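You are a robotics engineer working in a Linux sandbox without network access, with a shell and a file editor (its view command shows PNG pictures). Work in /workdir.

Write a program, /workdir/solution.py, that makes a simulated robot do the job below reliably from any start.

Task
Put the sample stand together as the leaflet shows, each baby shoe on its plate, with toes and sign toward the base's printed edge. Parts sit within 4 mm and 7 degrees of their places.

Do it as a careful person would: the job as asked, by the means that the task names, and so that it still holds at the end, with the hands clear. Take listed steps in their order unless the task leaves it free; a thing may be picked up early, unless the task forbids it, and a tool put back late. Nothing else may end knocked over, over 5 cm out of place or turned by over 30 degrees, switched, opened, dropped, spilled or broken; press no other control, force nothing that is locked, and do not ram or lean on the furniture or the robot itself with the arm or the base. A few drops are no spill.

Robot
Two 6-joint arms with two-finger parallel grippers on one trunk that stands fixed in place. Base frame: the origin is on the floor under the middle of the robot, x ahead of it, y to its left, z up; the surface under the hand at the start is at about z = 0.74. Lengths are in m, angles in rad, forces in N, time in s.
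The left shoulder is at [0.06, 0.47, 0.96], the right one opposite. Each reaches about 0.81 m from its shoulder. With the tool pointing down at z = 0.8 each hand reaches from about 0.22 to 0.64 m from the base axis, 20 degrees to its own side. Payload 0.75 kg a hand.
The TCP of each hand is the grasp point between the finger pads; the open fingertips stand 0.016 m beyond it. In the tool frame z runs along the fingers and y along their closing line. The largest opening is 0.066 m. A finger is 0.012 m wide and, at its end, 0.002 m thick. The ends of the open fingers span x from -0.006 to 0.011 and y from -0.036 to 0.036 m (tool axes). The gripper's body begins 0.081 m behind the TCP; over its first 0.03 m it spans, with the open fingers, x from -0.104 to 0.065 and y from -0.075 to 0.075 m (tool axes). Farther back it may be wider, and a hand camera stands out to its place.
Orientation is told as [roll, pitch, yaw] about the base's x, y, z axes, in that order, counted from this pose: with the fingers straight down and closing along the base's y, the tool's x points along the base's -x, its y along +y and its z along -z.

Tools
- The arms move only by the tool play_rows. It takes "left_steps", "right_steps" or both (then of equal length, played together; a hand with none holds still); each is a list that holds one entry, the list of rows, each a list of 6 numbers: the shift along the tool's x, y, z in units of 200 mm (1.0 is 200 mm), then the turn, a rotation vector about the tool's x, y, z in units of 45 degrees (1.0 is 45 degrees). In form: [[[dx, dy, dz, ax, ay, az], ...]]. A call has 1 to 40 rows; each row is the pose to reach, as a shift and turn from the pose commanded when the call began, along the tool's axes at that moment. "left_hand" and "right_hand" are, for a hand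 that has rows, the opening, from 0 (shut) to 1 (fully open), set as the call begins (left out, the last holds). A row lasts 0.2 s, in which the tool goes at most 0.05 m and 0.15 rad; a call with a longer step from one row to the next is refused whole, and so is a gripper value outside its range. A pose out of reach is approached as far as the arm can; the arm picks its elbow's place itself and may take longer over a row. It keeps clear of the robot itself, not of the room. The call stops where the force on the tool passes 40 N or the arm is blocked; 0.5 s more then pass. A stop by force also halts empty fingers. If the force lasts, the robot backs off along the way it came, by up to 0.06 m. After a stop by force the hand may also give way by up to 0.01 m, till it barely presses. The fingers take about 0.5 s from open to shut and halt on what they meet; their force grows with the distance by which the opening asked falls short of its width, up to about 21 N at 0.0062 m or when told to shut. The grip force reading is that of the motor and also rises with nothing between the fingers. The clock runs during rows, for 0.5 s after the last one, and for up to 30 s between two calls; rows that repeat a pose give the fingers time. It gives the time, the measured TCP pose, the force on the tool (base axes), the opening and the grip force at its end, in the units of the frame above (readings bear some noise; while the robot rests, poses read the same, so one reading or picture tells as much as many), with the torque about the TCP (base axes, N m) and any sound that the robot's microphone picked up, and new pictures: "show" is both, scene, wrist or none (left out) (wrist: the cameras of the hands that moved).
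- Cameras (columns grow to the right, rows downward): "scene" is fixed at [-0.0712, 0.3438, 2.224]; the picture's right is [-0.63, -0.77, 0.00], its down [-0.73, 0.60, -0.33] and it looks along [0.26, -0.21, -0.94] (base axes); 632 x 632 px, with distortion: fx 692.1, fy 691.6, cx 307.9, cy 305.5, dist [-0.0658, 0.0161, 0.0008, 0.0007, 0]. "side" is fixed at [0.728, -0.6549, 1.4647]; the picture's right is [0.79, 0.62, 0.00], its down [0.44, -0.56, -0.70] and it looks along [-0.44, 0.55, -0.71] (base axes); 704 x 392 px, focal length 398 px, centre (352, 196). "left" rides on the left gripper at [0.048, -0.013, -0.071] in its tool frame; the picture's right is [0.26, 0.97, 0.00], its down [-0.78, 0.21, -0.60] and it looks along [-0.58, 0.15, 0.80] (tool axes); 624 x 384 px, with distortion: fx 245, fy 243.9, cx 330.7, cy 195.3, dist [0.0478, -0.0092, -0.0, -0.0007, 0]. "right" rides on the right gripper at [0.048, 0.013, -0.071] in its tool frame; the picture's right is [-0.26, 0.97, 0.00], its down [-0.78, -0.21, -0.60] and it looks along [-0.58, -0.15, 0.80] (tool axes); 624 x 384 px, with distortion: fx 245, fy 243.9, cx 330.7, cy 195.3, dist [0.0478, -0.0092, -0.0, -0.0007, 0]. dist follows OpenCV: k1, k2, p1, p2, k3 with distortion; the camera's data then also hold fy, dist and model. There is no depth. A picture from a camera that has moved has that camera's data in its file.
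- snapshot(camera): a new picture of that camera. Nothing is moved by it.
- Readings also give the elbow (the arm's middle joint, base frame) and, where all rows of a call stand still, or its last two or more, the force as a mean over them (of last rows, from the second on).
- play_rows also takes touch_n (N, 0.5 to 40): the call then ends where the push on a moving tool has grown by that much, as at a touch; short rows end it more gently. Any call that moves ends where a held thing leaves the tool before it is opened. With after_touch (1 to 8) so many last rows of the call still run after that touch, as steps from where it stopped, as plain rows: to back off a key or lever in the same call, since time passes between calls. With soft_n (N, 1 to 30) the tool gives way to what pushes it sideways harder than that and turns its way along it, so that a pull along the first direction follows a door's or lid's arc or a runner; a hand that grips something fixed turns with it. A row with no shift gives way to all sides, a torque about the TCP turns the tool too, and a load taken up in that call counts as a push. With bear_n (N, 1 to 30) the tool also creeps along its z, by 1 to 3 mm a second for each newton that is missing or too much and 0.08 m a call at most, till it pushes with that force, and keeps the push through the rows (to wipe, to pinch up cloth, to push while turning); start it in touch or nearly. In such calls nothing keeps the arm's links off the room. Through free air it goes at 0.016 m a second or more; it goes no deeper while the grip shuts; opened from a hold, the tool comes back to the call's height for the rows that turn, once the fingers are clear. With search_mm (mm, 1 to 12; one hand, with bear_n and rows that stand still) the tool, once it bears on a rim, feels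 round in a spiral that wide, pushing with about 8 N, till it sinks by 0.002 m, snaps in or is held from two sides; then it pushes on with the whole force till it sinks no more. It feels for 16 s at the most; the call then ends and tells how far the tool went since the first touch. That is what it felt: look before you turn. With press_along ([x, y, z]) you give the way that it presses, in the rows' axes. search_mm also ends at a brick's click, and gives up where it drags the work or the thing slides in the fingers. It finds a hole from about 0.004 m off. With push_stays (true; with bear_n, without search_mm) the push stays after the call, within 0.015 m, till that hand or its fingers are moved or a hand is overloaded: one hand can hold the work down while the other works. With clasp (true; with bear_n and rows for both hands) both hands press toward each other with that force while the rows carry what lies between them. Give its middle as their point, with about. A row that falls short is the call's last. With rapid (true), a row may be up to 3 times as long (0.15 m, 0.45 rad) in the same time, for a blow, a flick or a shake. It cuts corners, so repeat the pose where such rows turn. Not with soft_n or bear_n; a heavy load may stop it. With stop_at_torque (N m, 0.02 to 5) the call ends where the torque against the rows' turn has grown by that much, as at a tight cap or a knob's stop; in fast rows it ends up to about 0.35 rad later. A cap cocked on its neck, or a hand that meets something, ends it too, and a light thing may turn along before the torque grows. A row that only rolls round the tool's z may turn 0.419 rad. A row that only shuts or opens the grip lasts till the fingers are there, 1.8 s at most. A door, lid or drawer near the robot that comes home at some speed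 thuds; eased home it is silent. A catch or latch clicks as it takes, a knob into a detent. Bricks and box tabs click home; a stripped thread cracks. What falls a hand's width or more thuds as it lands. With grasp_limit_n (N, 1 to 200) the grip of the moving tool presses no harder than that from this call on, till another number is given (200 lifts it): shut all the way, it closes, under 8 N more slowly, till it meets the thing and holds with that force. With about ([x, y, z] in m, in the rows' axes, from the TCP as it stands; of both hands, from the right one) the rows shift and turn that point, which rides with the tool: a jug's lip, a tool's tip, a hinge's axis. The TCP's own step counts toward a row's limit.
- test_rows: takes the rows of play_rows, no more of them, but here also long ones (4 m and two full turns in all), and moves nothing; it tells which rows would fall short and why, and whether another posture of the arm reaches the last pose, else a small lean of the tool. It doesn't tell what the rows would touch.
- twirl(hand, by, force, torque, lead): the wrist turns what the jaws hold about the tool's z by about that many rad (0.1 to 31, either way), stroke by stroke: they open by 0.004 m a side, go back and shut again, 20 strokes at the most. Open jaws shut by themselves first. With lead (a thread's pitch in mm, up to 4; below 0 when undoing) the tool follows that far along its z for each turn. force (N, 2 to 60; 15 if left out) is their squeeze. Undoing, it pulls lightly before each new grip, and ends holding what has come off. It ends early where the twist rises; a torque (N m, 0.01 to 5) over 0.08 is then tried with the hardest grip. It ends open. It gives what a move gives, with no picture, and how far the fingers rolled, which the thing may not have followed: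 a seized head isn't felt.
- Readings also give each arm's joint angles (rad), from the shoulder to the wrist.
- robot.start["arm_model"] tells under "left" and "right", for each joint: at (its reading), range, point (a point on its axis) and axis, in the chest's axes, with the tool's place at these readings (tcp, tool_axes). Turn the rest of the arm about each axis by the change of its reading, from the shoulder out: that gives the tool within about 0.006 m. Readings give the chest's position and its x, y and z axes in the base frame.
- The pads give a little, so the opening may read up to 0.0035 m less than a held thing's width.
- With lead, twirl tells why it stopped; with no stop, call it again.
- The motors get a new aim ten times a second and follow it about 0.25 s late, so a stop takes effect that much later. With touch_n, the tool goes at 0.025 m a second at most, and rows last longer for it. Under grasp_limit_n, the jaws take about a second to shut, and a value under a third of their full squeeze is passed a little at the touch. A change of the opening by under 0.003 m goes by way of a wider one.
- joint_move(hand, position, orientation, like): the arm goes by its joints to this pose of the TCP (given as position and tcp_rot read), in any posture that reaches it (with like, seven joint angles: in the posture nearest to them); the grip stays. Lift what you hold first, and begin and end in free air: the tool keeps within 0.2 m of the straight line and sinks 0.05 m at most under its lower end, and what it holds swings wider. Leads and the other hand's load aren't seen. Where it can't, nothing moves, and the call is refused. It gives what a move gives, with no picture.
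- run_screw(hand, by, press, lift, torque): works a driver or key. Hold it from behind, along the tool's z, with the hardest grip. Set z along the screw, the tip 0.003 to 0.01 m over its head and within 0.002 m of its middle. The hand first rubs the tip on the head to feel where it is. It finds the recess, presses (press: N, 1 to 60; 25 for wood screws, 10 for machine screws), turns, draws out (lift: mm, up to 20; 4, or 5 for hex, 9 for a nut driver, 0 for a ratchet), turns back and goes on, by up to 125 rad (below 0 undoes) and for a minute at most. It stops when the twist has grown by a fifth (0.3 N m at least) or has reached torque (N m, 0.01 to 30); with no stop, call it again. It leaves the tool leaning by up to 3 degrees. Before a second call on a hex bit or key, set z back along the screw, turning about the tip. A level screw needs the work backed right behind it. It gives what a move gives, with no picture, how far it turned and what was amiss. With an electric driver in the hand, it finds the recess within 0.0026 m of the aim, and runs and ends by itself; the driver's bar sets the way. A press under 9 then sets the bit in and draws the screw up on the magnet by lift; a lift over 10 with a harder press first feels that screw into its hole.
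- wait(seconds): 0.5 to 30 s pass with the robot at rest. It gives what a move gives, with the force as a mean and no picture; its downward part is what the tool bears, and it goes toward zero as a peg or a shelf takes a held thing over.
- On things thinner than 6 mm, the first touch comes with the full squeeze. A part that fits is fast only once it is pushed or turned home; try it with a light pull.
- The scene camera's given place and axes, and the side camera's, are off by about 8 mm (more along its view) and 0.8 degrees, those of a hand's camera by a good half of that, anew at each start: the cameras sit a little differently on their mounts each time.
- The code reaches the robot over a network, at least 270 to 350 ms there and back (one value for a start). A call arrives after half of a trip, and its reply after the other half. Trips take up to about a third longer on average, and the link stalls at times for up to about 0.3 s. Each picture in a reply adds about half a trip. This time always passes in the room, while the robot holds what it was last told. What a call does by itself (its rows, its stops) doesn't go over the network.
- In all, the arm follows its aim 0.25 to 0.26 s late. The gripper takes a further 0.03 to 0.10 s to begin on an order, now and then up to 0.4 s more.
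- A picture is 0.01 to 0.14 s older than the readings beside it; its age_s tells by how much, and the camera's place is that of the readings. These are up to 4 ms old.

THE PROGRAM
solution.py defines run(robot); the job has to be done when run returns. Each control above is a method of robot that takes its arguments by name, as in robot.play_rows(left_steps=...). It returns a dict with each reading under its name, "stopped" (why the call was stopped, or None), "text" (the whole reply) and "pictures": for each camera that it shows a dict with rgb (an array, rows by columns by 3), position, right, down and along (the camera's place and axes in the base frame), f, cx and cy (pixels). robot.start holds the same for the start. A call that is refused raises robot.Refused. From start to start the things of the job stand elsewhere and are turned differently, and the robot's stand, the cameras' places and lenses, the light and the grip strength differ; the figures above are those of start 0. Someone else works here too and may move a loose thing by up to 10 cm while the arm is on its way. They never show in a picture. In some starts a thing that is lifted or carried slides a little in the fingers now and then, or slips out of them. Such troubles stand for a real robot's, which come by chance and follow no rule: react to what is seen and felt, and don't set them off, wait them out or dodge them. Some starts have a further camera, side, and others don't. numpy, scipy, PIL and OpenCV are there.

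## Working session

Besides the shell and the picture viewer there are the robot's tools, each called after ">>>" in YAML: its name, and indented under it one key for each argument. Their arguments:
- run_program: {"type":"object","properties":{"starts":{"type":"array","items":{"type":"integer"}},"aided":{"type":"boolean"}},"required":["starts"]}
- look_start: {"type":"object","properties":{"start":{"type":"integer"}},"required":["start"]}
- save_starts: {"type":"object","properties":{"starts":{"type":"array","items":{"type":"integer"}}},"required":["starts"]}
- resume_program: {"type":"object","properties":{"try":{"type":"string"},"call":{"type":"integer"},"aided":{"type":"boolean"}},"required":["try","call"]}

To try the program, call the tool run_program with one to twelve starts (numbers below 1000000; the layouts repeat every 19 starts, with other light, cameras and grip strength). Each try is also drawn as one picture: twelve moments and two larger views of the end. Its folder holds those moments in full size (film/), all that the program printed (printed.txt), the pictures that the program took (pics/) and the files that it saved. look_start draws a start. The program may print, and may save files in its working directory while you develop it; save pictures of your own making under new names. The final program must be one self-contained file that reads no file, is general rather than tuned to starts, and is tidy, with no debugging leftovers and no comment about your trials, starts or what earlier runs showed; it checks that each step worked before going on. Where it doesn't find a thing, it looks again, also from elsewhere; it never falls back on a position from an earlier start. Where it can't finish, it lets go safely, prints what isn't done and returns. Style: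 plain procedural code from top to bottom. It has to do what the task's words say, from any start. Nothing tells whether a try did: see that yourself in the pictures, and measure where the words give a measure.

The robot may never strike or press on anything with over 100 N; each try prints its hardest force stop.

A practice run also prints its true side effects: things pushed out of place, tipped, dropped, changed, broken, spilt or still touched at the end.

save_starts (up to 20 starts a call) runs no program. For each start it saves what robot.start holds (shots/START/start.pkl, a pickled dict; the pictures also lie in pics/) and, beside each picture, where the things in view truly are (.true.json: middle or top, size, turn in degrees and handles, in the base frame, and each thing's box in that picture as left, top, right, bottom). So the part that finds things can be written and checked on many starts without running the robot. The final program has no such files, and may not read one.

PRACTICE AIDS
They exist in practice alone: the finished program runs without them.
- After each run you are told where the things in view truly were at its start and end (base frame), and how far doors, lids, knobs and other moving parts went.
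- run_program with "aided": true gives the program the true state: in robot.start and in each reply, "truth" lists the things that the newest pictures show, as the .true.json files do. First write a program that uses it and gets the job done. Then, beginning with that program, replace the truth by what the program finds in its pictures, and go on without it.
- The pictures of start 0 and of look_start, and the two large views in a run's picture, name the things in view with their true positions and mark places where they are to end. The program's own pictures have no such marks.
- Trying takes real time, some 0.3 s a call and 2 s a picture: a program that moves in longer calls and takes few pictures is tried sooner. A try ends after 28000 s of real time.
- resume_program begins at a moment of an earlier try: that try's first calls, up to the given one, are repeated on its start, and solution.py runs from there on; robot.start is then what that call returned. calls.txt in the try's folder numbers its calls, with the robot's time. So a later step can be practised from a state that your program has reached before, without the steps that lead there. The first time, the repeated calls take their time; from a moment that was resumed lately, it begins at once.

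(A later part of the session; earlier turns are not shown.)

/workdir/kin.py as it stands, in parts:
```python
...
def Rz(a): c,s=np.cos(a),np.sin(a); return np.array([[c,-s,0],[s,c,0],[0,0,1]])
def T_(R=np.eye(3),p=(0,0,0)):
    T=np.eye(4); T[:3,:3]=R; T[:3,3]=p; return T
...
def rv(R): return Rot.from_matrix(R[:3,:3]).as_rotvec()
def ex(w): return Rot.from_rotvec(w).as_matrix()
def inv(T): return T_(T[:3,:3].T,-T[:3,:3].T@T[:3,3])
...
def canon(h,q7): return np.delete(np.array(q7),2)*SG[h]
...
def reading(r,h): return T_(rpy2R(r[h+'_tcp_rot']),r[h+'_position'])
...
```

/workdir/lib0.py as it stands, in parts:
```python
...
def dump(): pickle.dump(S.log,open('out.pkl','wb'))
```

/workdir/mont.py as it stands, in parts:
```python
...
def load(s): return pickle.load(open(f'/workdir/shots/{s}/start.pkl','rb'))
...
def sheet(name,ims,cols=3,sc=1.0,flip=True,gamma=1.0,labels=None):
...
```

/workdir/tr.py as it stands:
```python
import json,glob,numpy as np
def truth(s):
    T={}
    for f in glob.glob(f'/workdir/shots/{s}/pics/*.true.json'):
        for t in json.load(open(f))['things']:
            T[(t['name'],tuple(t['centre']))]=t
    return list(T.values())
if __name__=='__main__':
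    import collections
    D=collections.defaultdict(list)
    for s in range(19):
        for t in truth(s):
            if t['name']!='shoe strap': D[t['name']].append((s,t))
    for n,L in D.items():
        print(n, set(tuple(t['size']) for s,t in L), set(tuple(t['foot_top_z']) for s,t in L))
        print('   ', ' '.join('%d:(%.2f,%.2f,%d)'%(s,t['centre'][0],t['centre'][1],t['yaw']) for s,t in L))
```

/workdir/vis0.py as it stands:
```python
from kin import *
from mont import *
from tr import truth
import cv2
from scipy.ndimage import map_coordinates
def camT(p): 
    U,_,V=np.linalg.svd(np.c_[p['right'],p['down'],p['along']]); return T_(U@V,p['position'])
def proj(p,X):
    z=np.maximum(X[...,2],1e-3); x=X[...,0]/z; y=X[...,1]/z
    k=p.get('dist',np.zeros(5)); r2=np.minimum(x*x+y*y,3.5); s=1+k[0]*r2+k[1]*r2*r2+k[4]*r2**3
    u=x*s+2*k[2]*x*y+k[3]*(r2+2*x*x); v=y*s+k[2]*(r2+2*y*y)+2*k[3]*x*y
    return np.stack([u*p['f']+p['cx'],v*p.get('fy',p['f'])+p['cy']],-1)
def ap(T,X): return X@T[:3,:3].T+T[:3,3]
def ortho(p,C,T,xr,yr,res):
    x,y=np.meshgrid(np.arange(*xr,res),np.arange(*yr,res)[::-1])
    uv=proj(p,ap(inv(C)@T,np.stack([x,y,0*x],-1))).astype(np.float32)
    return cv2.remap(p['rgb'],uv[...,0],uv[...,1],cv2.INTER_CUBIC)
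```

View /workdir/v/a.png

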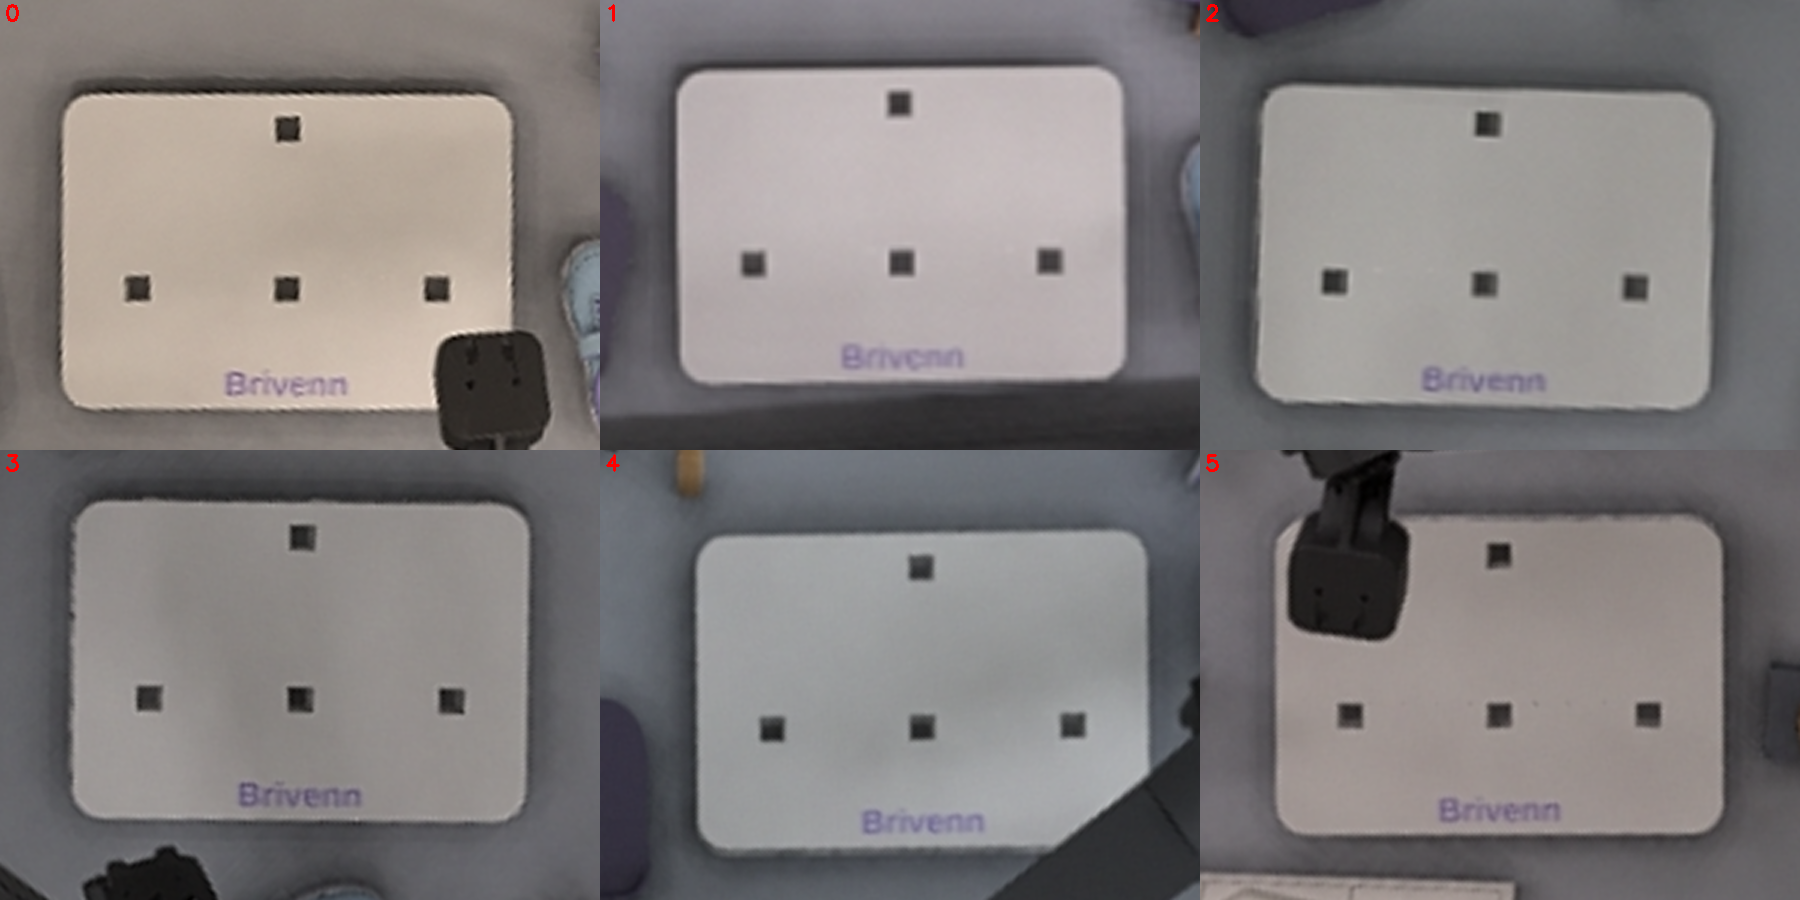

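```bash
cd /workdir; cat > cal0.py <<'E'
from vis0 import *
from scipy.optimize import least_squares
np.set_printoptions(precision=2,suppress=True,linewidth=170)
def segs(poly,step,skip=0.0):
    P=[];N=[]
    for a,b in zip(poly,np.roll(poly,-1,0)):
        L=np.linalg.norm(b-a); n=max(1,int((L-2*skip)/step)); d=(b-a)/L
        for t in skip+(np.arange(n)+.5)/n*(L-2*skip): P.append([*(a+d*t),0]); N.append([d[1],-d[0],0])
    return np.array(P),np.array(N)
def basemodel(hs=0.0175,yb=0.081,yf=-.025,xs=.1):
    P,N=segs(np.array([[-.15,-.105],[.15,-.105],[.15,.105],[-.15,.105]]),.006,.022); K=[np.full(len(P),-1)];P=[P];N=[N]
    for i,c in enumerate([(-xs,yf),(0,yf),(xs,yf),(0,yb)]):
        p,n=segs(np.array([[-1,-1],[-1,1],[1,1],[1,-1]])*hs/2+c,.0025,.003); P.append(p);N.append(n);K.append(np.full(len(p),i))
    return np.vstack(P),np.vstack(N),np.concatenate(K)
def fmask(ims):
    m=np.max([i.astype(float).mean(2) for i in ims],0)
    return cv2.dilate((m<90).astype(np.uint8),np.ones((7,7)))>0
def fit(p,X,mask,rng=(25,14,8,4,3,3)):
    g=cv2.GaussianBlur(p['rgb'].astype(np.float32).mean(2),(0,0),0.7)
    P,N,K=basemodel()
    X0=X
    for R in rng:
        Q=ap(X,P); uv=proj(p,Q); D=np.cross([0,0,1],N)
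        t=proj(p,ap(X,P+D*1e-4))-uv; t/=np.linalg.norm(t,axis=1)[:,None]+1e-12; n=np.c_[t[:,1],-t[:,0]]
        n*=np.sign(((proj(p,ap(X,P+N*1e-4))-uv)*n).sum(1))[:,None]
        ok=(Q[:,2]>.03)&(uv>3).all(1)&(uv<[620,380]).all(1)&((K>=0)|(((N@X[:3,:3].T)*Q).sum(1)>0))
        s=np.arange(-R-1,R+1.01,.25); S=uv[:,None]+n[:,None]*s[None,:,None]
        v=map_coordinates(g,[S[...,1],S[...,0]],order=1,mode='nearest'); mm=map_coordinates(mask.astype(np.uint8),[S[...,1],S[...,0]],order=0,mode='nearest')
        d=(v[:,:-8]-v[:,8:])*(1-mm[:,4:-4]); s=s[4:-4]
        i=np.clip((d*np.exp(-.5*(s/R)**2)).argmax(1),3,len(s)-4); ar=np.arange(len(i))
        w=np.maximum(d[ar[:,None],i[:,None]+np.arange(-3,4)]-.6*d[ar,i][:,None],0)+1e-9
        off=(w*s[i[:,None]+np.arange(-3,4)]).sum(1)/w.sum(1)
        ok&=(d[ar,i]>12)&(mm[ar,i+4+3]==0)&(mm[ar,i+1]==0)
        tg=uv+n*off[:,None]
        def res(x):
            Y=T_(ex(x[:3]),x[3:])@X
            return ((proj(p,ap(Y,P[ok]))-tg[ok])*n[ok]).sum(1)
        r=least_squares(lambda x:np.r_[res(x),x[:3]*R*3,x[3:]*R*30],np.zeros(6),loss='cauchy',f_scale=R/6)
        X=T_(ex(r.x[:3]),r.x[3:])@X
    e=res(r.x*0)
    J=r.jac
    return X,dict(P=P[ok],N=N[ok],K=K[ok],tg=tg[ok],n=n[ok],e=e,J=J)
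def draw(p,uv,im=None,col=(255,0,0),sc=1):
    im=cv2.resize(p['rgb'],None,fx=sc,fy=sc,interpolation=cv2.INTER_CUBIC) if im is None else im
    for u in uv:
        if np.all(np.abs(u)<3000): cv2.circle(im,tuple(int(x) for x in np.round(((u+.5)*sc-.5)*16)),12,col,-1,cv2.LINE_AA,4)
    return im
if __name__=='__main__':
  ALL={}
  for s in (16,5,35):
    o=[r for r in pickle.load(open(f'runs/005_start{s}/out.pkl','rb')) if r['tag']=='cal']
    b=[t for t in truth(s%19) if t['name']=='stand base'][0]; B=T_(Rz(np.radians(b['yaw'])),[*b['centre'][:2],.764])
    ims=[]
    for h in ('left','right'):
        L=[r for r in o if r['hand']==h]; m=fmask([r['pictures'][h]['rgb'] for r in L]); D=np.eye(4)
        for r in L:
            p=r['pictures'][h]; C=camT(p); best=None
            for D0 in [D]+[T_(ex(np.random.randn(3)*.04)) for k in range(5)]:
                X,f=fit(p,inv(C@D0)@B,m); sc=(np.abs(f['e'])<.7)@np.where(f['K']>=0,1,1)
                if best is None or sc>best[0]: best=sc,X,f
            sc,X,f=best
            Ct=B@inv(X); M=reading(r,h); Mt=Ct@inv(C)@M; D=inv(C)@Ct
            print(s,h[0],sc,len(f['e']),'q',canon(h,r[h+'_joint angles']),'dp',(Mt-M)[:3,3]*1000,'rot w',np.degrees(rv(Mt@inv(M))),'rot t',np.degrees(rv(inv(M)@Mt)),'dp t',(inv(M)@Mt)[:3,3]*1000)
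            ims.append(draw(p,proj(p,ap(X,f['P']))))
            ALL.setdefault((s,h),[]).append(dict(f=f,X=X,M=M,C=C,B=B,p={k:v for k,v in p.items() if k!='rgb'},cmd=r['cmd'],sc=sc))
    sheet(f'cal{s}',ims[:9]+ims[-3:],3)
  pickle.dump(ALL,open('cal.pkl','wb'))
E
python3 cal0.py
```

```text
16 l 101 114 q [-1.4   0.69  1.2   0.42  1.73 -1.25] dp [6.06 0.54 7.72] rot w [ 1.88 -1.6  -1.87] rot t [-1.73 -2.19  1.33] dp t [-7.35  5.17 -3.99]
16 l 108 123 q [-1.04  0.52  1.41  0.09  1.41  0.81] dp [ 4.91 -6.32 -0.98] rot w [ 0.86 -2.45 -2.59] rot t [-2.52  1.75  2.  ] dp t [-4.61  6.6  -0.47]
16 l 127 137 q [-0.86  0.47  1.21 -0.1   1.62  0.73] dp [ 4.99 -4.01 -2.78] rot w [ 1.4  -2.56 -2.09] rot t [-2.62  1.79  1.69] dp t [-4.01  5.46  1.66]
16 l 92 107 q [-0.79  0.23  1.9  -0.33  0.84 -0.83] dp [ 1.45  6.01 -4.09] rot w [ 2.39 -1.33 -3.23] rot t [-2.36 -0.87  3.4 ] dp t [-3.12  6.41  2.02]
16 l 95 108 q [-1.02  0.11  2.04 -0.21  0.75 -1.02] dp [ 3.27  5.26 -2.76] rot w [ 2.16 -1.47 -3.08] rot t [-2.05 -0.8   3.39] dp t [-3.99  5.36  1.17]
16 l 103 119 q [-0.76  0.57  1.05 -0.04  1.76 -0.18] dp [ 8.25  4.57 -2.1 ] rot w [ 1.95 -1.45 -2.25] rot t [-2.9  -0.16  1.61] dp t [-4.81  8.32  1.01]
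16 l 113 129 q [-0.99  0.48  1.56 -0.12  1.22 -0.83] dp [ 6.3   5.3  -1.11] rot w [ 2.11 -1.3  -3.13] rot t [-2.72 -1.09  2.71] dp t [-5.76  5.98  0.27]
16 l 79 92 q [-0.96  0.62  1.27  0.07  1.34 -1.26] dp [4.53 7.1  1.44] rot w [ 2.19 -0.84 -2.57] rot t [-1.77 -1.67  2.48] dp t [-6.37  5.65 -0.67]
16 l 98 110 q [-1.37  0.74  1.1   0.44  1.68 -1.89] dp [2.37 3.84 7.16] rot w [ 1.88 -1.07 -1.56] rot t [-0.33 -2.19  1.49] dp t [-6.8   3.58 -3.54]
16 l 107 124 q [-1.24  0.38  1.46  0.17  1.26 -1.97] dp [2.45 6.48 1.61] rot w [ 2.03 -1.22 -2.11] rot t [-0.5  -2.    2.41] dp t [-6.17  3.34 -1.14]
16 l 94 116 q [-1.06  0.36  1.73  0.1   0.85 -1.18] dp [5.68 3.76 0.37] rot w [ 2.43 -1.37 -2.51] rot t [-1.89 -1.08  3.05] dp t [-5.91  3.41  0.07]
16 l 106 118 q [-1.41  0.01  2.3   0.58  0.8  -1.55] dp [ 6.68 -0.19  4.04] rot w [ 1.78 -1.98 -2.46] rot t [-1.06 -1.62  3.06] dp t [-7.57  1.66 -0.96]
16 l 117 138 q [-0.89  0.61  1.19 -0.12  1.68  0.37] dp [ 7.05 -2.44 -3.13] rot w [ 1.54 -2.08 -2.47] rot t [-3.    1.26  1.5 ] dp t [-5.02  6.33  0.44]
16 l 126 135 q [-1.    0.13  1.64  0.01  1.41 -0.68] dp [7.44 5.69 0.  ] rot w [ 2.15 -2.04 -2.42] rot t [-2.75 -1.3   2.32] dp t [-5.23  7.77  0.07]
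16 l 125 136 q [-1.39  0.13  1.8   0.36  1.28 -1.58] dp [6.55 2.77 4.86] rot w [ 2.01 -1.49 -2.07] rot t [-1.12 -1.83  2.43] dp t [-7.93  2.57 -2.15]
16 l 79 99 q [-1.05  0.36  1.75  0.25  1.18 -1.  ] dp [7.23 3.06 3.98] rot w [ 2.32 -1.38 -2.72] rot t [-2.25 -1.67  2.62] dp t [-6.94  4.97 -2.14]
16 l 82 108 q [-0.69  0.51  1.48 -0.26  1.33 -0.48] dp [ 5.65  6.05 -3.64] rot w [ 2.37 -1.02 -2.9 ] rot t [-3.19 -0.38  2.19] dp t [-5.51  7.06  1.33]
16 l 118 119 q [-1.38 -0.57  2.66  0.44  0.59 -1.51] dp [6.71 0.92 1.95] rot w [ 1.99 -1.95 -1.67] rot t [-1.34 -0.69  2.87] dp t [-6.82  1.77  0.12]
16 l 87 108 q [-1.04  0.72  1.12  0.09  1.54  0.23] dp [ 6.99 -2.87  0.04] rot w [ 1.32 -2.35 -2.52] rot t [-3.17  0.54  1.81] dp t [-4.59  5.92 -1.02]
16 l 108 118 q [-0.57  0.35  1.77 -0.38  1.01  1.  ] dp [ 5.8  -3.42 -2.92] rot w [ 1.82 -1.63 -2.74] rot t [-1.24  1.98  2.83] dp t [-3.77  5.53  3.01]
16 l 86 96 q [-0.73  0.36  1.73 -0.12  0.82  1.17] dp [ 2.76 -6.29  0.43] rot w [ 1.32 -2.03 -2.63] rot t [-1.08  1.3   3.15] dp t [-5.29  4.21  1.3 ]
16 l 127 145 q [-1.46  0.56  1.58  0.71  1.21 -1.73] dp [ 4.65 -0.2   8.04] rot w [ 1.87 -1.81 -1.97] rot t [-0.53 -2.14  2.41] dp t [-8.49  1.25 -3.56]
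16 l 106 122 q [-0.89  0.44  1.33 -0.15  1.69 -1.09] dp [ 6.21 10.03 -0.75] rot w [ 1.65 -0.89 -2.49] rot t [-2.02 -1.65  1.71] dp t [-8.26  8.45  0.28]
16 l 108 117 q [-1.42  0.16  1.86  0.46  1.16 -0.21] dp [ 7.5  -6.41  5.23] rot w [ 1.   -2.67 -2.45] rot t [-2.76 -0.51  2.49] dp t [-7.61  7.9  -2.09]
16 r 106 111 q [ 1.15  0.18  1.73 -0.02  0.9   1.12] dp [ 4.35 -1.07 -0.08] rot w [ 0.04 -0.71  1.62] rot t [-0.28 -0.23 -1.73] dp t [-4.27 -1.3   0.4 ]
16 r 132 142 q [1.1  0.29 1.75 0.11 0.64 0.79] dp [4.57 0.2  1.16] rot w [ 0.1  -1.1   1.41] rot t [-0.25 -0.46 -1.71] dp t [-4.68 -0.53 -0.27]
16 r 93 105 q [ 1.24  0.81  0.98 -0.33  1.13 -0.01] dp [ 1.32  2.57 -0.59] rot w [-0.    0.2   1.94] rot t [-0.57 -0.57 -1.77] dp t [-2.6  -0.41  1.33]
16 r 104 110 q [ 1.67  1.02  0.6  -0.66  1.8   1.27] dp [4.71 0.32 2.28] rot w [-1.07  0.63  2.04] rot t [-0.48 -0.05 -2.34] dp t [-4.89 -1.5   1.11]
16 r 129 140 q [0.82 0.51 1.29 0.5  1.16 0.38] dp [4.13 1.83 0.18] rot w [ 0.71 -1.19  1.23] rot t [-0.27 -0.58 -1.74] dp t [-4.47  0.68 -0.09]
16 r 104 111 q [ 1.19  0.4   1.72 -0.12  0.57  1.55] dp [ 5.37 -1.71  0.08] rot w [-0.23 -0.71  1.29] rot t [-0.13 -0.11 -1.48] dp t [-5.61 -0.26  0.47]
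16 r 145 151 q [0.81 0.11 1.84 0.59 1.06 0.52] dp [ 5.27  1.19 -0.86] rot w [ 0.84 -1.2   1.11] rot t [-0.48 -0.5  -1.7 ] dp t [-5.41  0.82  0.07]
16 r 150 155 q [ 0.83  0.58  0.98  0.21  1.59 -0.65] dp [-1.14  3.69 -0.37] rot w [1.31 0.18 1.86] rot t [-0.54 -0.97 -1.99] dp t [-3.49  1.33  1.06]
16 r 108 119 q [ 1.03  0.44  1.25 -0.01  1.33  0.12] dp [ 0.63  2.74 -0.83] rot w [ 0.65 -0.35  2.  ] rot t [-0.36 -0.72 -1.98] dp t [-2.43  1.19  1.13]
16 r 108 116 q [ 0.56  1.06  0.56  0.68  1.59 -1.36] dp [-2.41  3.76  3.65] rot w [ 1.71 -0.54  1.35] rot t [-0.03 -1.07 -1.97] dp t [-5.59  1.4  -0.04]
5 l 117 121 q [-1.13 -0.22  2.28  0.12  0.59 -1.5 ] dp [ 4.12  8.74 -2.98] rot w [ 0.17  1.61 -0.47] rot t [-0.61  1.56 -0.2 ] dp t [-6.24  7.96  0.15]
5 l 127 131 q [-0.92 -0.25  2.5   0.11  0.48 -1.07] dp [ 4.49  7.74 -2.67] rot w [-0.04  1.42 -0.19] rot t [-0.06  1.41 -0.25] dp t [-4.44  8.08  1.48]
5 l 104 113 q [-0.7   0.17  1.93 -0.4   1.06  0.79] dp [ 3.92 -0.89  0.49] rot w [-1.17  1.21 -0.56] rot t [ 1.59 -0.65  0.43] dp t [-2.1   3.32 -1.  ]
5 l 93 106 q [-0.91  0.7   1.14  0.17  1.79 -0.78] dp [1.8  6.81 0.1 ] rot w [-0.86  2.52 -0.62] rot t [0.9  1.8  1.86] dp t [-1.2   6.34  2.82]
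5 l 111 113 q [-1.55  0.59  1.51  0.56  1.59 -1.73] dp [ 2.52 11.8   1.96] rot w [1.06 2.48 0.49] rot t [-0.87  2.23  1.33] dp t [-1.84 10.85  5.31]
5 l 111 117 q [-1.08  0.48  1.51  0.18  1.22 -1.55] dp [ 0.62 10.72 -0.37] rot w [-0.06  2.21 -0.69] rot t [-0.68  1.99  0.98] dp t [-4.6   9.52  1.92]
5 l 102 117 q [-0.71  0.47  1.34 -0.14  1.49 -2.  ] dp [-3.91  5.39  0.28] rot w [-1.29  1.78 -1.16] rot t [-1.46  1.47  1.38] dp t [-4.17  5.18  0.47]
5 l 111 116 q [-1.49  0.44  1.7   0.54  1.41 -1.6 ] dp [ 3.34 11.39  1.02] rot w [1.04 2.21 0.46] rot t [-0.71  2.2   0.91] dp t [-1.3  10.83  4.8 ]
5 l 73 86 q [-0.84  0.27  1.84 -0.19  1.16 -2.07] dp [-3.61  6.37 -0.55] rot w [-0.9   2.06 -0.6 ] rot t [-1.81  1.27  0.71] dp t [-5.3   4.96  1.09]
5 l 81 89 q [-1.19  0.12  1.92  0.29  1.07 -2.56] dp [-3.5   9.96 -2.76] rot w [ 0.    2.25 -0.29] rot t [-2.08  0.82  0.4 ] dp t [-7.89  7.18  2.29]
5 l 122 122 q [-0.83  0.03  1.84 -0.12  1.26 -1.26] dp [ 0.4   8.06 -2.01] rot w [-1.09  1.82 -0.9 ] rot t [0.07 2.16 0.81] dp t [-4.13  7.11  1.22]
5 l 104 117 q [-1.09  0.42  1.64  0.37  1.02 -2.75] dp [-4.07  9.85 -2.88] rot w [-0.13  1.91 -0.31] rot t [-1.86  0.42  0.39] dp t [-9.13  5.81  2.16]
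5 l 114 116 q [-1.32  1.06  0.48  0.32  1.94 -2.22] dp [-2.14 11.11  0.22] rot w [ 0.19  2.77 -0.85] rot t [-1.74  1.33  1.9 ] dp t [-7.08  7.98  3.8 ]
5 l 99 112 q [-0.58  0.34  1.79 -0.48  1.02 -0.37] dp [ 4.13  3.94 -1.53] rot w [-1.35  1.29 -0.67] rot t [1.17 1.55 0.4 ] dp t [-4.4   3.87 -0.74]
5 l 99 103 q [-1.04 -0.07  2.33  0.72  0.59 -0.21] dp [ 7.11  3.58 -0.67] rot w [0.79 1.58 0.9 ] rot t [ 1.23  1.46 -0.58] dp t [2.72 6.53 3.71]
5 l 163 168 q [-0.87  0.08  1.71 -0.12  1.35 -0.97] dp [ 2.16  7.62 -1.13] rot w [-0.84  1.98 -1.22] rot t [0.48 2.15 1.13] dp t [-3.18  7.34  0.34]
5 l 117 124 q [-0.87 -0.27  2.45  0.31  0.39  0.45] dp [ 5.73  2.04 -0.47] rot w [0.28 0.94 0.25] rot t [ 0.81  0.43 -0.41] dp t [2.56 5.07 2.21]
5 l 111 119 q [-1.19  0.27  1.82  0.28  1.14 -0.74] dp [ 4.55  7.85 -1.14] rot w [ 0.31  1.9  -0.34] rot t [0.82 1.63 0.71] dp t [0.64 8.49 3.34]
5 l 95 105 q [-0.55  0.19  1.91 -0.41  0.82  0.98] dp [ 5.09 -1.03  0.8 ] rot w [-0.65  0.85 -0.63] rot t [ 1.17 -0.36  0.23] dp t [-2.58  4.58 -0.05]
5 l 155 160 q [-0.63  0.34  1.42 -0.36  1.51 -0.19] dp [ 4.14  3.7  -1.4 ] rot w [-1.63  1.45 -1.4 ] rot t [1.77 1.18 1.48] dp t [-2.46  5.12 -0.73]
5 l 123 125 q [-1.1   0.16  1.83  0.    1.13 -0.81] dp [ 3.2   6.91 -1.36] rot w [-0.33  2.34 -0.65] rot t [1.   2.16 0.58] dp t [-1.07  7.56  1.21]
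5 l 137 138 q [-1.53 -0.34  2.49  0.66  0.72 -2.41] dp [ 4.75 11.76 -4.29] rot w [0.91 1.51 0.06] rot t [-1.5   0.92 -0.16] dp t [-8.49 10.2   1.8 ]
5 l 117 121 q [-1.2  -0.18  2.12  0.28  0.96 -1.77] dp [ 1.2  11.14 -3.43] rot w [ 0.12  1.69 -0.52] rot t [-0.75  1.58  0.27] dp t [-5.28 10.29  1.91]
5 l 134 134 q [-1.4   0.1   2.19  0.75  0.92 -1.91] dp [ 4.99 12.4  -0.13] rot w [0.8  1.58 0.55] rot t [-1.01  1.56  0.  ] dp t [-4.41 12.24  3.07]
5 r 131 133 q [ 1.65  0.38  1.72 -0.74  0.82  1.97] dp [ 1.48 -6.05 -1.58] rot w [ 1.42  1.83 -2.63] rot t [0.07 0.63 3.45] dp t [-0.24 -6.42 -0.22]
5 r 115 128 q [1.14 0.55 1.28 0.21 1.   0.7 ] dp [ 2.81 -3.54 -1.81] rot w [ 0.9   0.76 -3.32] rot t [-0.81 -0.77  3.34] dp t [-1.3  -4.68  0.36]
5 r 141 145 q [ 1.13  0.37  1.51 -0.01  0.94  0.19] dp [ 4.3  -0.47  0.18] rot w [ 1.68  1.04 -3.17] rot t [-0.72 -0.93  3.55] dp t [-2.14 -3.75  0.31]
5 r 143 161 q [ 1.08  0.35  1.86  0.51  0.34 -0.62] dp [6.57 1.39 2.69] rot w [ 1.2   1.01 -3.04] rot t [ 0.8  -1.01  3.17] dp t [-4.36 -5.76 -0.4 ]
5 r 149 161 q [ 0.85  0.39  1.65  0.6   0.95 -0.7 ] dp [ 4.24  2.36 -1.31] rot w [ 0.82  0.53 -3.68] rot t [ 0.62 -1.87  3.25] dp t [-3.1  -3.71  1.38]
5 r 121 137 q [ 1.23  0.61  1.12 -0.3   1.15 -0.39] dp [3.79 4.02 1.21] rot w [ 2.21  1.32 -2.5 ] rot t [-0.68 -1.26  3.29] dp t [-3.5  -4.36  0.84]
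5 r 112 117 q [ 1.35  0.59  1.25 -0.38  0.99  0.18] dp [5.03 1.18 2.53] rot w [ 1.97  1.31 -2.49] rot t [-0.73 -0.68  3.29] dp t [-2.83 -5.01 -0.1 ]
5 r 70 74 q [ 1.64  1.04  0.65 -0.7   1.41  1.65] dp [ 5.65 -6.49  0.44] rot w [ 1.88  1.24 -1.43] rot t [-0.61  0.97  2.41] dp t [-4.26 -7.04  2.54]
5 r 141 153 q [ 0.99  0.74  0.79  0.23  1.55 -0.48] dp [ 3.16  3.35 -1.01] rot w [ 1.12  0.45 -3.29] rot t [-0.04 -1.63  3.1 ] dp t [-3.45 -3.02  1.07]
5 r 123 139 q [ 1.3   0.54  1.38 -0.4   0.96  1.08] dp [ 1.93 -4.15 -0.28] rot w [ 1.86  0.91 -2.62] rot t [-0.76  0.05  3.25] dp t [ 0.01 -4.58  0.24]
35 l 125 139 q [-0.48  0.15  2.12 -0.57  1.04  0.81] dp [0.81 4.18 4.35] rot w [ 1.2  -1.06 -3.14] rot t [-1.11  1.8   2.81] dp t [ 2.2   0.67 -5.64]
35 l 99 109 q [-1.04  0.1   2.1   0.32  0.55 -2.23] dp [-2.64  0.98  7.52] rot w [ 1.49 -1.24 -2.87] rot t [ 0.1  -0.51  3.42] dp t [ 0.83 -0.77 -7.95]
35 l 107 115 q [-0.98 -0.28  2.41  0.17  0.59 -0.72] dp [-1.04  1.22  8.55] rot w [ 1.85 -1.61 -2.6 ] rot t [-1.09 -0.31  3.39] dp t [-2.08 -0.6  -8.42]
35 l 93 106 q [-1.78  0.28  2.09  0.74  1.2  -1.48] dp [-8.55 -4.92  5.89] rot w [ 0.44 -2.5  -3.08] rot t [-0.68 -3.19  2.31] dp t [ -0.96  -4.43 -10.56]
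35 l 133 138 q [-1.29 -0.12  2.4   0.64  0.63 -1.72] dp [-1.88 -1.27  9.03] rot w [ 1.31 -1.82 -2.66] rot t [-0.04 -1.21  3.27] dp t [-2.19 -2.99 -8.54]
35 l 90 98 q [-0.96  0.72  1.12 -0.05  1.75 -1.29] dp [ 4.19 -1.57  7.91] rot w [ 1.06 -0.99 -2.3 ] rot t [-1.02 -2.08  1.42] dp t [-1.95  0.76 -8.85]
35 l 153 163 q [-1.12  0.16  1.98  0.41  1.02  0.23] dp [ 0.78 -4.68 10.18] rot w [ 1.41 -1.48 -2.54] rot t [-1.83  0.57  2.64] dp t [-3.35  4.03 -9.93]
35 l 136 141 q [-1.39  0.78  0.79  0.25  1.92 -0.82] dp [ 0.95 -3.51 10.03] rot w [ 0.93 -1.5  -1.57] rot t [-1.62 -1.38  1.03] dp t [ -2.14   1.74 -10.3 ]
35 l 105 105 q [-1.06  0.32  1.63  0.04  1.11 -2.04] dp [0.43 1.01 8.25] rot w [ 1.27 -1.32 -2.61] rot t [ 0.35 -1.57  2.75] dp t [-1.06 -0.45 -8.24]
35 l 96 100 q [-1.37  0.31  1.74  0.57  1.04 -2.53] dp [-2.86 -2.53  9.95] rot w [ 1.18 -1.52 -2.25] rot t [ 1.18 -0.92  2.56] dp t [  0.6   -3.41 -10.08]
35 l 133 136 q [-1.49  0.31  1.83  0.67  0.93 -2.69] dp [-3.56 -2.22 10.68] rot w [ 0.95 -1.66 -2.37] rot t [ 1.29 -0.58  2.7 ] dp t [  1.06  -4.16 -10.64]
35 l 74 88 q [-1.78  0.28  2.09  0.83  1.14 -1.79] dp [-17.42   4.37  -3.48] rot w [ 0.03 -4.53 -4.27] rot t [ 0.4  -5.4   3.08] dp t [15.39 -3.18 -9.35]
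35 l 115 128 q [-0.75  0.13  1.98 -0.36  0.88  0.17] dp [0.41 3.22 5.52] rot w [ 1.5  -1.55 -2.93] rot t [-1.61  0.66  3.2 ] dp t [ 0.74  1.04 -6.28]
35 l 135 142 q [-0.88  0.72  0.8   0.09  1.94  0.51] dp [ 3.58 -3.43  8.26] rot w [ 1.41 -1.   -1.55] rot t [-1.67  1.27  0.99] dp t [-1.25  2.18 -9.3 ]
35 l 109 109 q [-1.39  0.64  1.24  0.28  1.56 -1.3 ] dp [ 0.75 -4.07 10.92] rot w [ 0.93 -1.41 -2.17] rot t [-0.75 -1.99  1.75] dp t [ -3.37   0.12 -11.18]
35 l 105 119 q [-0.82  0.83  0.62 -0.25  1.97 -2.57] dp [ 0.57 -0.52  6.94] rot w [ 1.19 -1.37 -1.69] rot t [ 1.63 -1.52  1.09] dp t [-0.06  1.92 -6.71]
35 l 112 117 q [-1.62  0.    2.09  0.54  1.04 -2.45] dp [-2.02 -2.3  11.11] rot w [ 0.65 -1.7  -2.36] rot t [ 1.19 -0.98  2.55] dp t [ -0.81  -4.45 -10.61]
35 l 105 107 q [-1.3  -0.27  2.34  0.44  0.89 -0.64] dp [ 0.6  -1.32 11.24] rot w [ 1.28 -1.83 -2.34] rot t [-1.33 -0.69  2.86] dp t [-5.06  2.13 -9.91]
35 l 164 171 q [-0.64  0.52  1.27 -0.27  1.7   0.9 ] dp [4.17 0.36 5.36] rot w [ 1.25 -1.2  -2.23] rot t [-1.27  2.02  1.51] dp t [ 0.2   1.53 -6.63]
35 l 101 120 q [-1.05  0.85  0.93  0.17  1.71 -0.88] dp [ 1.93 -2.99  9.9 ] rot w [ 1.13 -1.13 -2.26] rot t [-1.51 -1.65  1.63] dp t [ -1.46   1.31 -10.33]
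35 l 132 137 q [-1.46  0.1   2.06  0.51  0.75 -2.42] dp [-2.8  -0.53  9.39] rot w [ 0.92 -1.7  -2.59] rot t [ 0.7  -0.7   3.07] dp t [ 1.06 -2.83 -9.34]
35 l 101 110 q [-0.47  0.67  1.31 -0.61  1.35  0.88] dp [1.26 3.2  2.32] rot w [ 1.45 -1.18 -2.62] rot t [-1.    2.17  2.15] dp t [ 1.52  0.76 -3.78]
35 l 108 125 q [-1.05  0.79  0.86  0.1   1.87 -1.17] dp [ 2.89 -2.42  9.41] rot w [ 1.13 -0.9  -1.75] rot t [-1.1  -1.61  1.17] dp t [-2.01  0.99 -9.89]
35 l 107 120 q [-0.84  0.48  1.35 -0.27  1.38 -2.55] dp [-0.13  1.29  6.67] rot w [ 1.33 -1.63 -2.58] rot t [ 1.65 -1.63  2.39] dp t [-0.75  1.57 -6.56]
35 r 110 114 q [0.89 0.56 1.46 0.49 0.83 0.16] dp [ 4.46 -5.05  9.9 ] rot w [ 0.35 -1.38  2.12] rot t [-0.07 -0.27 -2.54] dp t [ -3.47  -1.3  -11.39]
35 r 97 101 q [ 1.33  0.87  0.62 -0.13  1.52  1.47] dp [ 1.61 -3.28 10.5 ] rot w [-0.41 -0.18  3.07] rot t [-0.07  0.13 -3.1 ] dp t [ -3.56  -1.78 -10.38]
35 r 94 95 q [ 1.68  0.68  1.24 -0.59  1.32  1.82] dp [-1.8  -2.92 10.85] rot w [-1.73  0.13  2.44] rot t [ 0.13  0.2  -2.99] dp t [ -4.27  -2.83 -10.15]
35 r 87 91 q [ 0.68  1.09  0.41  0.57  1.59 -1.17] dp [ 1.08 -2.54 10.34] rot w [ 1.55 -1.14  1.87] rot t [ 0.31 -0.74 -2.56] dp t [ -2.98   1.57 -10.15]
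35 r 132 134 q [ 1.54  0.57  1.38 -0.55  1.37  0.9 ] dp [-1.38  0.78  9.11] rot w [-1.35  0.54  2.52] rot t [-0.19  0.01 -2.9 ] dp t [-2.05 -2.8  -8.57]
35 r 145 151 q [ 0.7   0.47  1.6   0.64  0.96 -1.04] dp [ 3.26 -3.56 10.36] rot w [ 0.97 -1.43  2.04] rot t [ 0.08 -0.56 -2.62] dp t [ -2.41  -0.86 -11.14]
35 r 101 107 q [ 1.23  0.97  0.61 -0.14  1.45  0.73] dp [ 1.99 -0.75 10.52] rot w [-0.25  0.01  2.89] rot t [-0.29  0.05 -2.89] dp t [ -3.16  -1.94 -10.07]
35 r 152 154 q [ 1.34  0.26  1.65 -0.57  1.11 -0.19] dp [-3.72 -0.16  7.7 ] rot w [-1.06  0.22  2.56] rot t [-0.3  -0.45 -2.73] dp t [-0.2  -0.79 -8.51]
35 r 143 147 q [ 1.35  0.56  1.2  -0.48  1.47  0.15] dp [-1.38  1.78  8.32] rot w [-0.95  0.73  2.74] rot t [-0.34 -0.27 -2.96] dp t [-1.09 -2.21 -8.26]
35 r 120 120 q [ 1.09 -0.03  2.11  0.16  0.62  0.05] dp [ 2.04 -3.5  10.43] rot w [-0.13 -1.25  2.35] rot t [-0.   -0.21 -2.66] dp t [ -2.95  -1.92 -10.62]
```

```bash
cd /workdir; cat > cal1.py <<'E'
from cal0 import *
ALL=pickle.load(open('cal.pkl','rb'))
def grav(h,a):
    T,e,w,Rs=fk(h,a,True)
    axes=[Rs[0][:,2],Rs[1][:,1],Rs[2][:,1],Rs[3][:,2],Rs[4][:,1],Rs[5][:,2]]
    pts=[SH[h],SH[h],e,w,w,w]
    g=np.array([0,0,-9.81])
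    ms=[(1,.8,(SH[h]+e)/2),(2,.7,(e+w)/2),(4,.8,w+T[:3,2]*.08-T[:3,0]*.01)]
    return np.array([sum(np.cross(c-pts[j],m*g)@axes[j] for k,m,c in ms if k>=j or (k==4)) for j in range(6)])
for key,L in ALL.items():
    h=key[1]; L=[d for d in L if d['sc']>0.85*len(d['f']['e'])-3]
    for d in L: d['q']=ik(h,d['M']); d['g']=grav(h,d['q']); d['fr']=ik(h,d['cmd'])-d['q']
    mfr=np.mean([d['fr'] for d in L],0)
    for mode in ('tool','joint','grav','gsign','fric'):
        def model(x,d):
            dq=np.zeros(6)
            if mode!='tool': dq=dq+x[:6]
            if mode in('grav','gsign','fric'): dq=dq+x[15:21]*d['g']
            if mode=='gsign': dq=dq+x[21:27]*np.tanh(d['g']/.03)
            if mode=='fric': dq=dq+x[21:27]*np.tanh((d['fr']-mfr)/.003)
            return fk(h,d['q']+dq)@T_(ex(x[6:9]),x[9:12])@inv(d['M'])@d['C']
        def res(x,full=False):
            o=[]
            for d in L:
                B=d['B']@T_(Rz(x[12]),[x[13],x[14],0]); X=inv(model(x,d))@B; f=d['f']; k=np.abs(f['e'])<1
                o.append(((proj(d['p'],ap(X,f['P'][k]))-f['tg'][k])*f['n'][k]).sum(1))
            return np.concatenate(o) if full else np.r_[np.concatenate(o),x[:12]/.02,x[12:15]/[.002,.0002,.0002],x[15:]/.01]
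        r=least_squares(res,np.zeros(27),x_scale=.01); x=r.x
        E=[]
        for d in L:
            Cm=model(x,d); Ct=d['B']@T_(Rz(x[12]),[x[13],x[14],0])@inv(d['X']); Tc=inv(d['C'])@d['M']; D=inv(Cm@Tc)@Ct@Tc; E.append(np.r_[rv(D)*57.3,D[:3,3]*1e3])
        print(key,mode,len(L),'rms px %.2f'%res(x,True).std(),'pose res',np.std(E,0),'\n     dq',x[:6]*57.3,'tool',x[6:9]*57.3,x[9:12]*1e3,'B',x[12:15]*[57.3,1e3,1e3],'g',x[15:21]*1e3,'s',x[21:]*1e3)
E
python3 cal1.py
```

```text
(16, 'left') tool 20 rms px 5.08 pose res [0.53 1.3  0.61 4.27 3.58 3.71] 
     dq [0. 0. 0. 0. 0. 0.] tool [-2.63 -0.27  0.31] [-4.13 -2.12 -2.14] B [ 1.65  3.57 -4.77] g [0. 0. 0. 0. 0. 0.] s [0. 0. 0. 0. 0. 0.]
(16, 'left') joint 20 rms px 0.54 pose res [0.21 0.14 0.19 0.62 1.   0.44] 
     dq [-0.81 -0.04  0.04  2.17  0.19  0.55] tool [-1.04  0.17  0.55] [-5.34  5.4   0.47] B [-0.12 -0.6  -0.41] g [0. 0. 0. 0. 0. 0.] s [0. 0. 0. 0. 0. 0.]
(16, 'left') grav 20 rms px 0.49 pose res [0.17 0.15 0.2  0.67 0.85 0.43] 
     dq [-0.82  0.37 -0.56  2.19  0.37  0.59] tool [-0.94  0.02  0.59] [-5.02  5.77  0.81] B [-0.19 -0.15 -0.02] g [-0.   -0.74  1.82  3.82  1.36  6.93] s [0. 0. 0. 0. 0. 0.]
(16, 'left') gsign 20 rms px 0.48 pose res [0.18 0.15 0.19 0.7  0.85 0.44] 
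     dq [-0.83  0.3  -0.47  2.21  0.36  0.58] tool [-0.92  0.03  0.58] [-5.08  5.83  0.8 ] B [-0.18 -0.19 -0.06] g [-0.   -0.78  2.01  8.21  1.11  0.77] s [ 0.    1.33 -2.03 -0.89 -0.14  1.17]
(16, 'left') fric 20 rms px 0.44 pose res [0.16 0.15 0.2  0.58 0.82 0.43] 
     dq [-0.8   0.47 -0.67  2.12  0.37  0.57] tool [-1.02  0.01  0.57] [-4.86  5.54  0.72] B [-0.1   0.08  0.11] g [ 0.   -0.84  2.03 -2.25 -0.75  5.01] s [ 0.83 -0.09 -0.31 -0.97 -0.82 -0.23]
(16, 'right') tool 10 rms px 1.02 pose res [0.16 0.34 0.21 1.25 1.25 0.7 ] 
     dq [0. 0. 0. 0. 0. 0.] tool [-0.69 -0.98 -2.4 ] [-4.81 -1.29  2.28] B [ 0.43 -1.39  1.36] g [0. 0. 0. 0. 0. 0.] s [0. 0. 0. 0. 0. 0.]
(16, 'right') joint 10 rms px 0.49 pose res [0.15 0.12 0.08 0.6  0.71 0.56] 
     dq [-0.24 -0.28  0.42  0.46 -0.15 -1.17] tool [-0.22 -0.76 -1.17] [-4.18  0.48  1.69] B [ 0.06 -0.18  0.09] g [0. 0. 0. 0. 0. 0.] s [0. 0. 0. 0. 0. 0.]
(16, 'right') grav 10 rms px 0.41 pose res [0.18 0.16 0.08 0.67 0.91 0.53] 
     dq [-0.22  0.16 -1.07  0.49 -0.12 -1.21] tool [-0.34 -0.69 -1.21] [-4.39 -0.53  0.18] B [ 0.13 -0.07  0.07] g [-0.   -0.43  6.82 -3.64 -7.88 -2.64] s [0. 0. 0. 0. 0. 0.]
(16, 'right') gsign 10 rms px 0.40 pose res [0.18 0.15 0.08 0.62 0.82 0.5 ] 
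     dq [-0.23 -0.03 -0.73  0.49 -0.13 -1.22] tool [-0.32 -0.7  -1.22] [-4.47 -0.44  0.86] B [ 0.15 -0.03  0.06] g [ 0.   -0.25  6.49 -4.29 -4.45  0.8 ] s [-0.   -0.12 -3.17  0.86 -0.45 -0.84]
(16, 'right') fric 10 rms px 0.36 pose res [0.13 0.1  0.08 0.49 0.58 0.49] 
     dq [-0.22 -0.42 -0.54  0.43 -0.09 -1.1 ] tool [-0.22 -0.6  -1.1 ] [-4.31  0.1   2.07] B [-0.02 -0.14  0.05] g [ 0.    0.28  4.67 -2.55 -2.56  3.46] s [-0.33 -0.16 -0.06 -2.05 -0.94 -0.18]
(5, 'left') tool 24 rms px 3.98 pose res [1.17 0.72 0.68 3.23 3.65 2.78] 
     dq [0. 0. 0. 0. 0. 0.] tool [-0.58  1.12  1.57] [-6.75  3.57  3.91] B [-0.6   2.2   5.47] g [0. 0. 0. 0. 0. 0.] s [0. 0. 0. 0. 0. 0.]
(5, 'left') joint 24 rms px 0.66 pose res [0.24 0.18 0.16 0.64 0.75 0.39] 
     dq [ 0.73 -0.14  0.09 -1.7   0.6   0.73] tool [-0.05  0.43  0.73] [-4.49  4.03  2.1 ] B [0.59 0.9  0.5 ] g [0. 0. 0. 0. 0. 0.] s [0. 0. 0. 0. 0. 0.]
(5, 'left') grav 24 rms px 0.65 pose res [0.24 0.19 0.15 0.65 0.74 0.43] 
     dq [ 0.73 -0.37  0.01 -1.68  0.61  0.76] tool [0.03 0.38 0.76] [-4.47  4.22  2.45] B [ 0.55  0.26 -0.06] g [-0.    0.23  1.36  8.01 -0.89 -9.19] s [0. 0. 0. 0. 0. 0.]
(5, 'left') gsign 24 rms px 0.64 pose res [0.24 0.19 0.15 0.69 0.76 0.43] 
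     dq [ 0.73 -0.38  0.09 -1.69  0.59  0.78] tool [0.01 0.37 0.78] [-4.45  4.21  2.69] B [ 0.53  0.21 -0.1 ] g [0.   0.34 1.1  1.85 0.21 0.62] s [-0.   -1.66  0.4   1.45  0.11 -0.95]
(5, 'left') fric 24 rms px 0.53 pose res [0.23 0.18 0.13 0.67 0.73 0.51] 
     dq [ 0.7  -0.3   0.38 -1.62  0.63  0.73] tool [-0.01  0.38  0.73] [-4.3   4.11  2.67] B [0.55 0.35 0.02] g [ 0.    0.01 -0.91 11.14  0.69 -8.22] s [-0.85 -1.4  -0.78 -1.62 -0.11 -2.41]
(5, 'right') tool 10 rms px 2.72 pose res [0.52 0.94 0.26 2.41 2.25 1.76] 
     dq [0. 0. 0. 0. 0. 0.] tool [ 0.02 -0.21  2.14] [-2.95 -8.55 -1.31] B [1.2  3.77 2.85] g [0. 0. 0. 0. 0. 0.] s [0. 0. 0. 0. 0. 0.]
(5, 'right') joint 10 rms px 0.53 pose res [0.26 0.21 0.22 1.55 1.13 0.65] 
     dq [-0.12 -0.2   0.39  0.94 -0.8   1.15] tool [ 0.21 -0.35  1.15] [-3.16 -5.91 -0.16] B [ 0.44 -0.6   0.36] g [0. 0. 0. 0. 0. 0.] s [0. 0. 0. 0. 0. 0.]
(5, 'right') grav 10 rms px 0.48 pose res [0.23 0.2  0.21 1.37 1.1  0.71] 
     dq [-0.1  -0.26 -0.44  0.9  -0.79  1.18] tool [ 0.25 -0.43  1.18] [-2.96 -5.8   0.62] B [ 0.4  -0.09  0.15] g [ 0.   -0.31  5.32  6.12 -1.95  8.61] s [0. 0. 0. 0. 0. 0.]
(5, 'right') gsign 10 rms px 0.44 pose res [0.21 0.18 0.22 1.14 0.97 0.62] 
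     dq [-0.11 -0.57  0.25  0.97 -0.78  1.18] tool [ 0.31 -0.38  1.18] [-2.7  -5.81  2.26] B [ 0.32 -0.19  0.17] g [ 0.    0.39  1.54 -8.19  3.75  0.13] s [-0.   -2.51  1.09  3.64 -0.46  5.24]
(5, 'right') fric 10 rms px 0.36 pose res [0.21 0.14 0.13 0.81 1.06 0.92] 
     dq [-0.18 -0.51 -0.63  1.   -0.61  1.11] tool [ 0.21 -0.48  1.11] [-2.54 -5.94  3.03] B [0.38 0.11 0.06] g [ 0.   -0.42  6.26 11.79  3.08  2.34] s [ 0.04  1.05 -0.34 -2.76 -1.28 -4.37]
(35, 'left') tool 24 rms px 5.15 pose res [1.07 1.37 0.81 4.84 4.8  3.71] 
     dq [0. 0. 0. 0. 0. 0.] tool [-0.1  -0.86  0.57] [ 4.29 -1.1  -9.95] B [ 1.57  2.32 -4.63] g [0. 0. 0. 0. 0. 0.] s [0. 0. 0. 0. 0. 0.]
(35, 'left') joint 24 rms px 0.44 pose res [0.17 0.69 0.18 4.35 0.92 0.44] 
     dq [-0.76  0.11 -0.13  2.09  0.29  0.54] tool [-0.13  0.05  0.54] [-0.68  1.07 -8.36] B [-0.06 -0.94 -0.7 ] g [0. 0. 0. 0. 0. 0.] s [0. 0. 0. 0. 0. 0.]
(35, 'left') grav 24 rms px 0.42 pose res [0.15 0.7  0.18 4.33 0.8  0.43] 
     dq [-0.78  0.32 -0.17  2.1   0.41  0.54] tool [-0.15  0.01  0.54] [-0.65  1.05 -7.8 ] B [-0.09 -0.33 -0.21] g [ 0.   -0.39 -1.04  2.15  4.42 -3.46] s [0. 0. 0. 0. 0. 0.]
(35, 'left') gsign 24 rms px 0.41 pose res [0.15 0.7  0.18 4.31 0.81 0.42] 
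     dq [-0.77  0.24 -0.09  2.1   0.41  0.54] tool [-0.16  0.01  0.54] [-0.66  1.05 -7.78] B [-0.08 -0.3  -0.2 ] g [-0.   -0.36 -1.39 -0.53  7.94 -0.76] s [ 0.    1.06 -0.38  0.56 -0.6  -0.38]
(35, 'left') fric 24 rms px 0.40 pose res [0.15 0.7  0.18 4.35 0.77 0.45] 
     dq [-0.78  0.32 -0.21  2.09  0.4   0.56] tool [-0.16  0.01  0.56] [-0.76  1.07 -7.66] B [-0.13 -0.33 -0.2 ] g [ 0.   -0.49 -0.72  1.84  4.24 -7.3 ] s [ 0.43  0.25  0.03 -0.2   0.05 -0.8 ]
(35, 'right') tool 10 rms px 1.01 pose res [0.24 0.31 0.18 0.61 0.76 0.65] 
     dq [0. 0. 0. 0. 0. 0.] tool [-0.14 -0.08 -2.62] [ -3.92  -0.43 -10.09] B [-0.22 -1.57 -0.15] g [0. 0. 0. 0. 0. 0.] s [0. 0. 0. 0. 0. 0.]
(35, 'right') joint 10 rms px 0.34 pose res [0.12 0.06 0.14 0.38 0.84 0.67] 
     dq [-0.24 -0.24  0.28  0.39 -0.07 -1.46] tool [ 0.11 -0.33 -1.46] [-2.61 -0.26 -9.42] B [-0.23 -0.24  0.03] g [0. 0. 0. 0. 0. 0.] s [0. 0. 0. 0. 0. 0.]
(35, 'right') grav 10 rms px 0.28 pose res [0.16 0.1  0.12 0.37 0.92 0.6 ] 
     dq [-0.2  -0.17 -0.09  0.36 -0.16 -1.45] tool [ 0.09 -0.15 -1.45] [ -2.88  -0.41 -10.34] B [-0.18 -0.16  0.01] g [ 0.    0.01  2.25 -6.99 -9.45 -4.62] s [0. 0. 0. 0. 0. 0.]
(35, 'right') gsign 10 rms px 0.27 pose res [0.13 0.1  0.13 0.33 0.84 0.64] 
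     dq [-0.22 -0.21  0.1   0.36 -0.1  -1.49] tool [ 0.07 -0.17 -1.49] [-2.93 -0.47 -9.8 ] B [-0.13 -0.17  0.03] g [ 0.    0.09  0.9  -9.9  -5.1  -0.06] s [-0.   -0.91  0.46  1.88 -0.03  0.38]
(35, 'right') fric 10 rms px 0.26 pose res [0.14 0.1  0.1  0.38 0.76 0.65] 
     dq [-0.22 -0.28 -0.2   0.34 -0.06 -1.51] tool [ 0.04 -0.21 -1.51] [-2.82 -0.54 -9.63] B [-0.06 -0.03 -0.01] g [ 0.    0.05  2.81 -3.12 -8.31  0.46] s [-0.02  0.13  0.2  -1.1  -0.32 -1.37]
```

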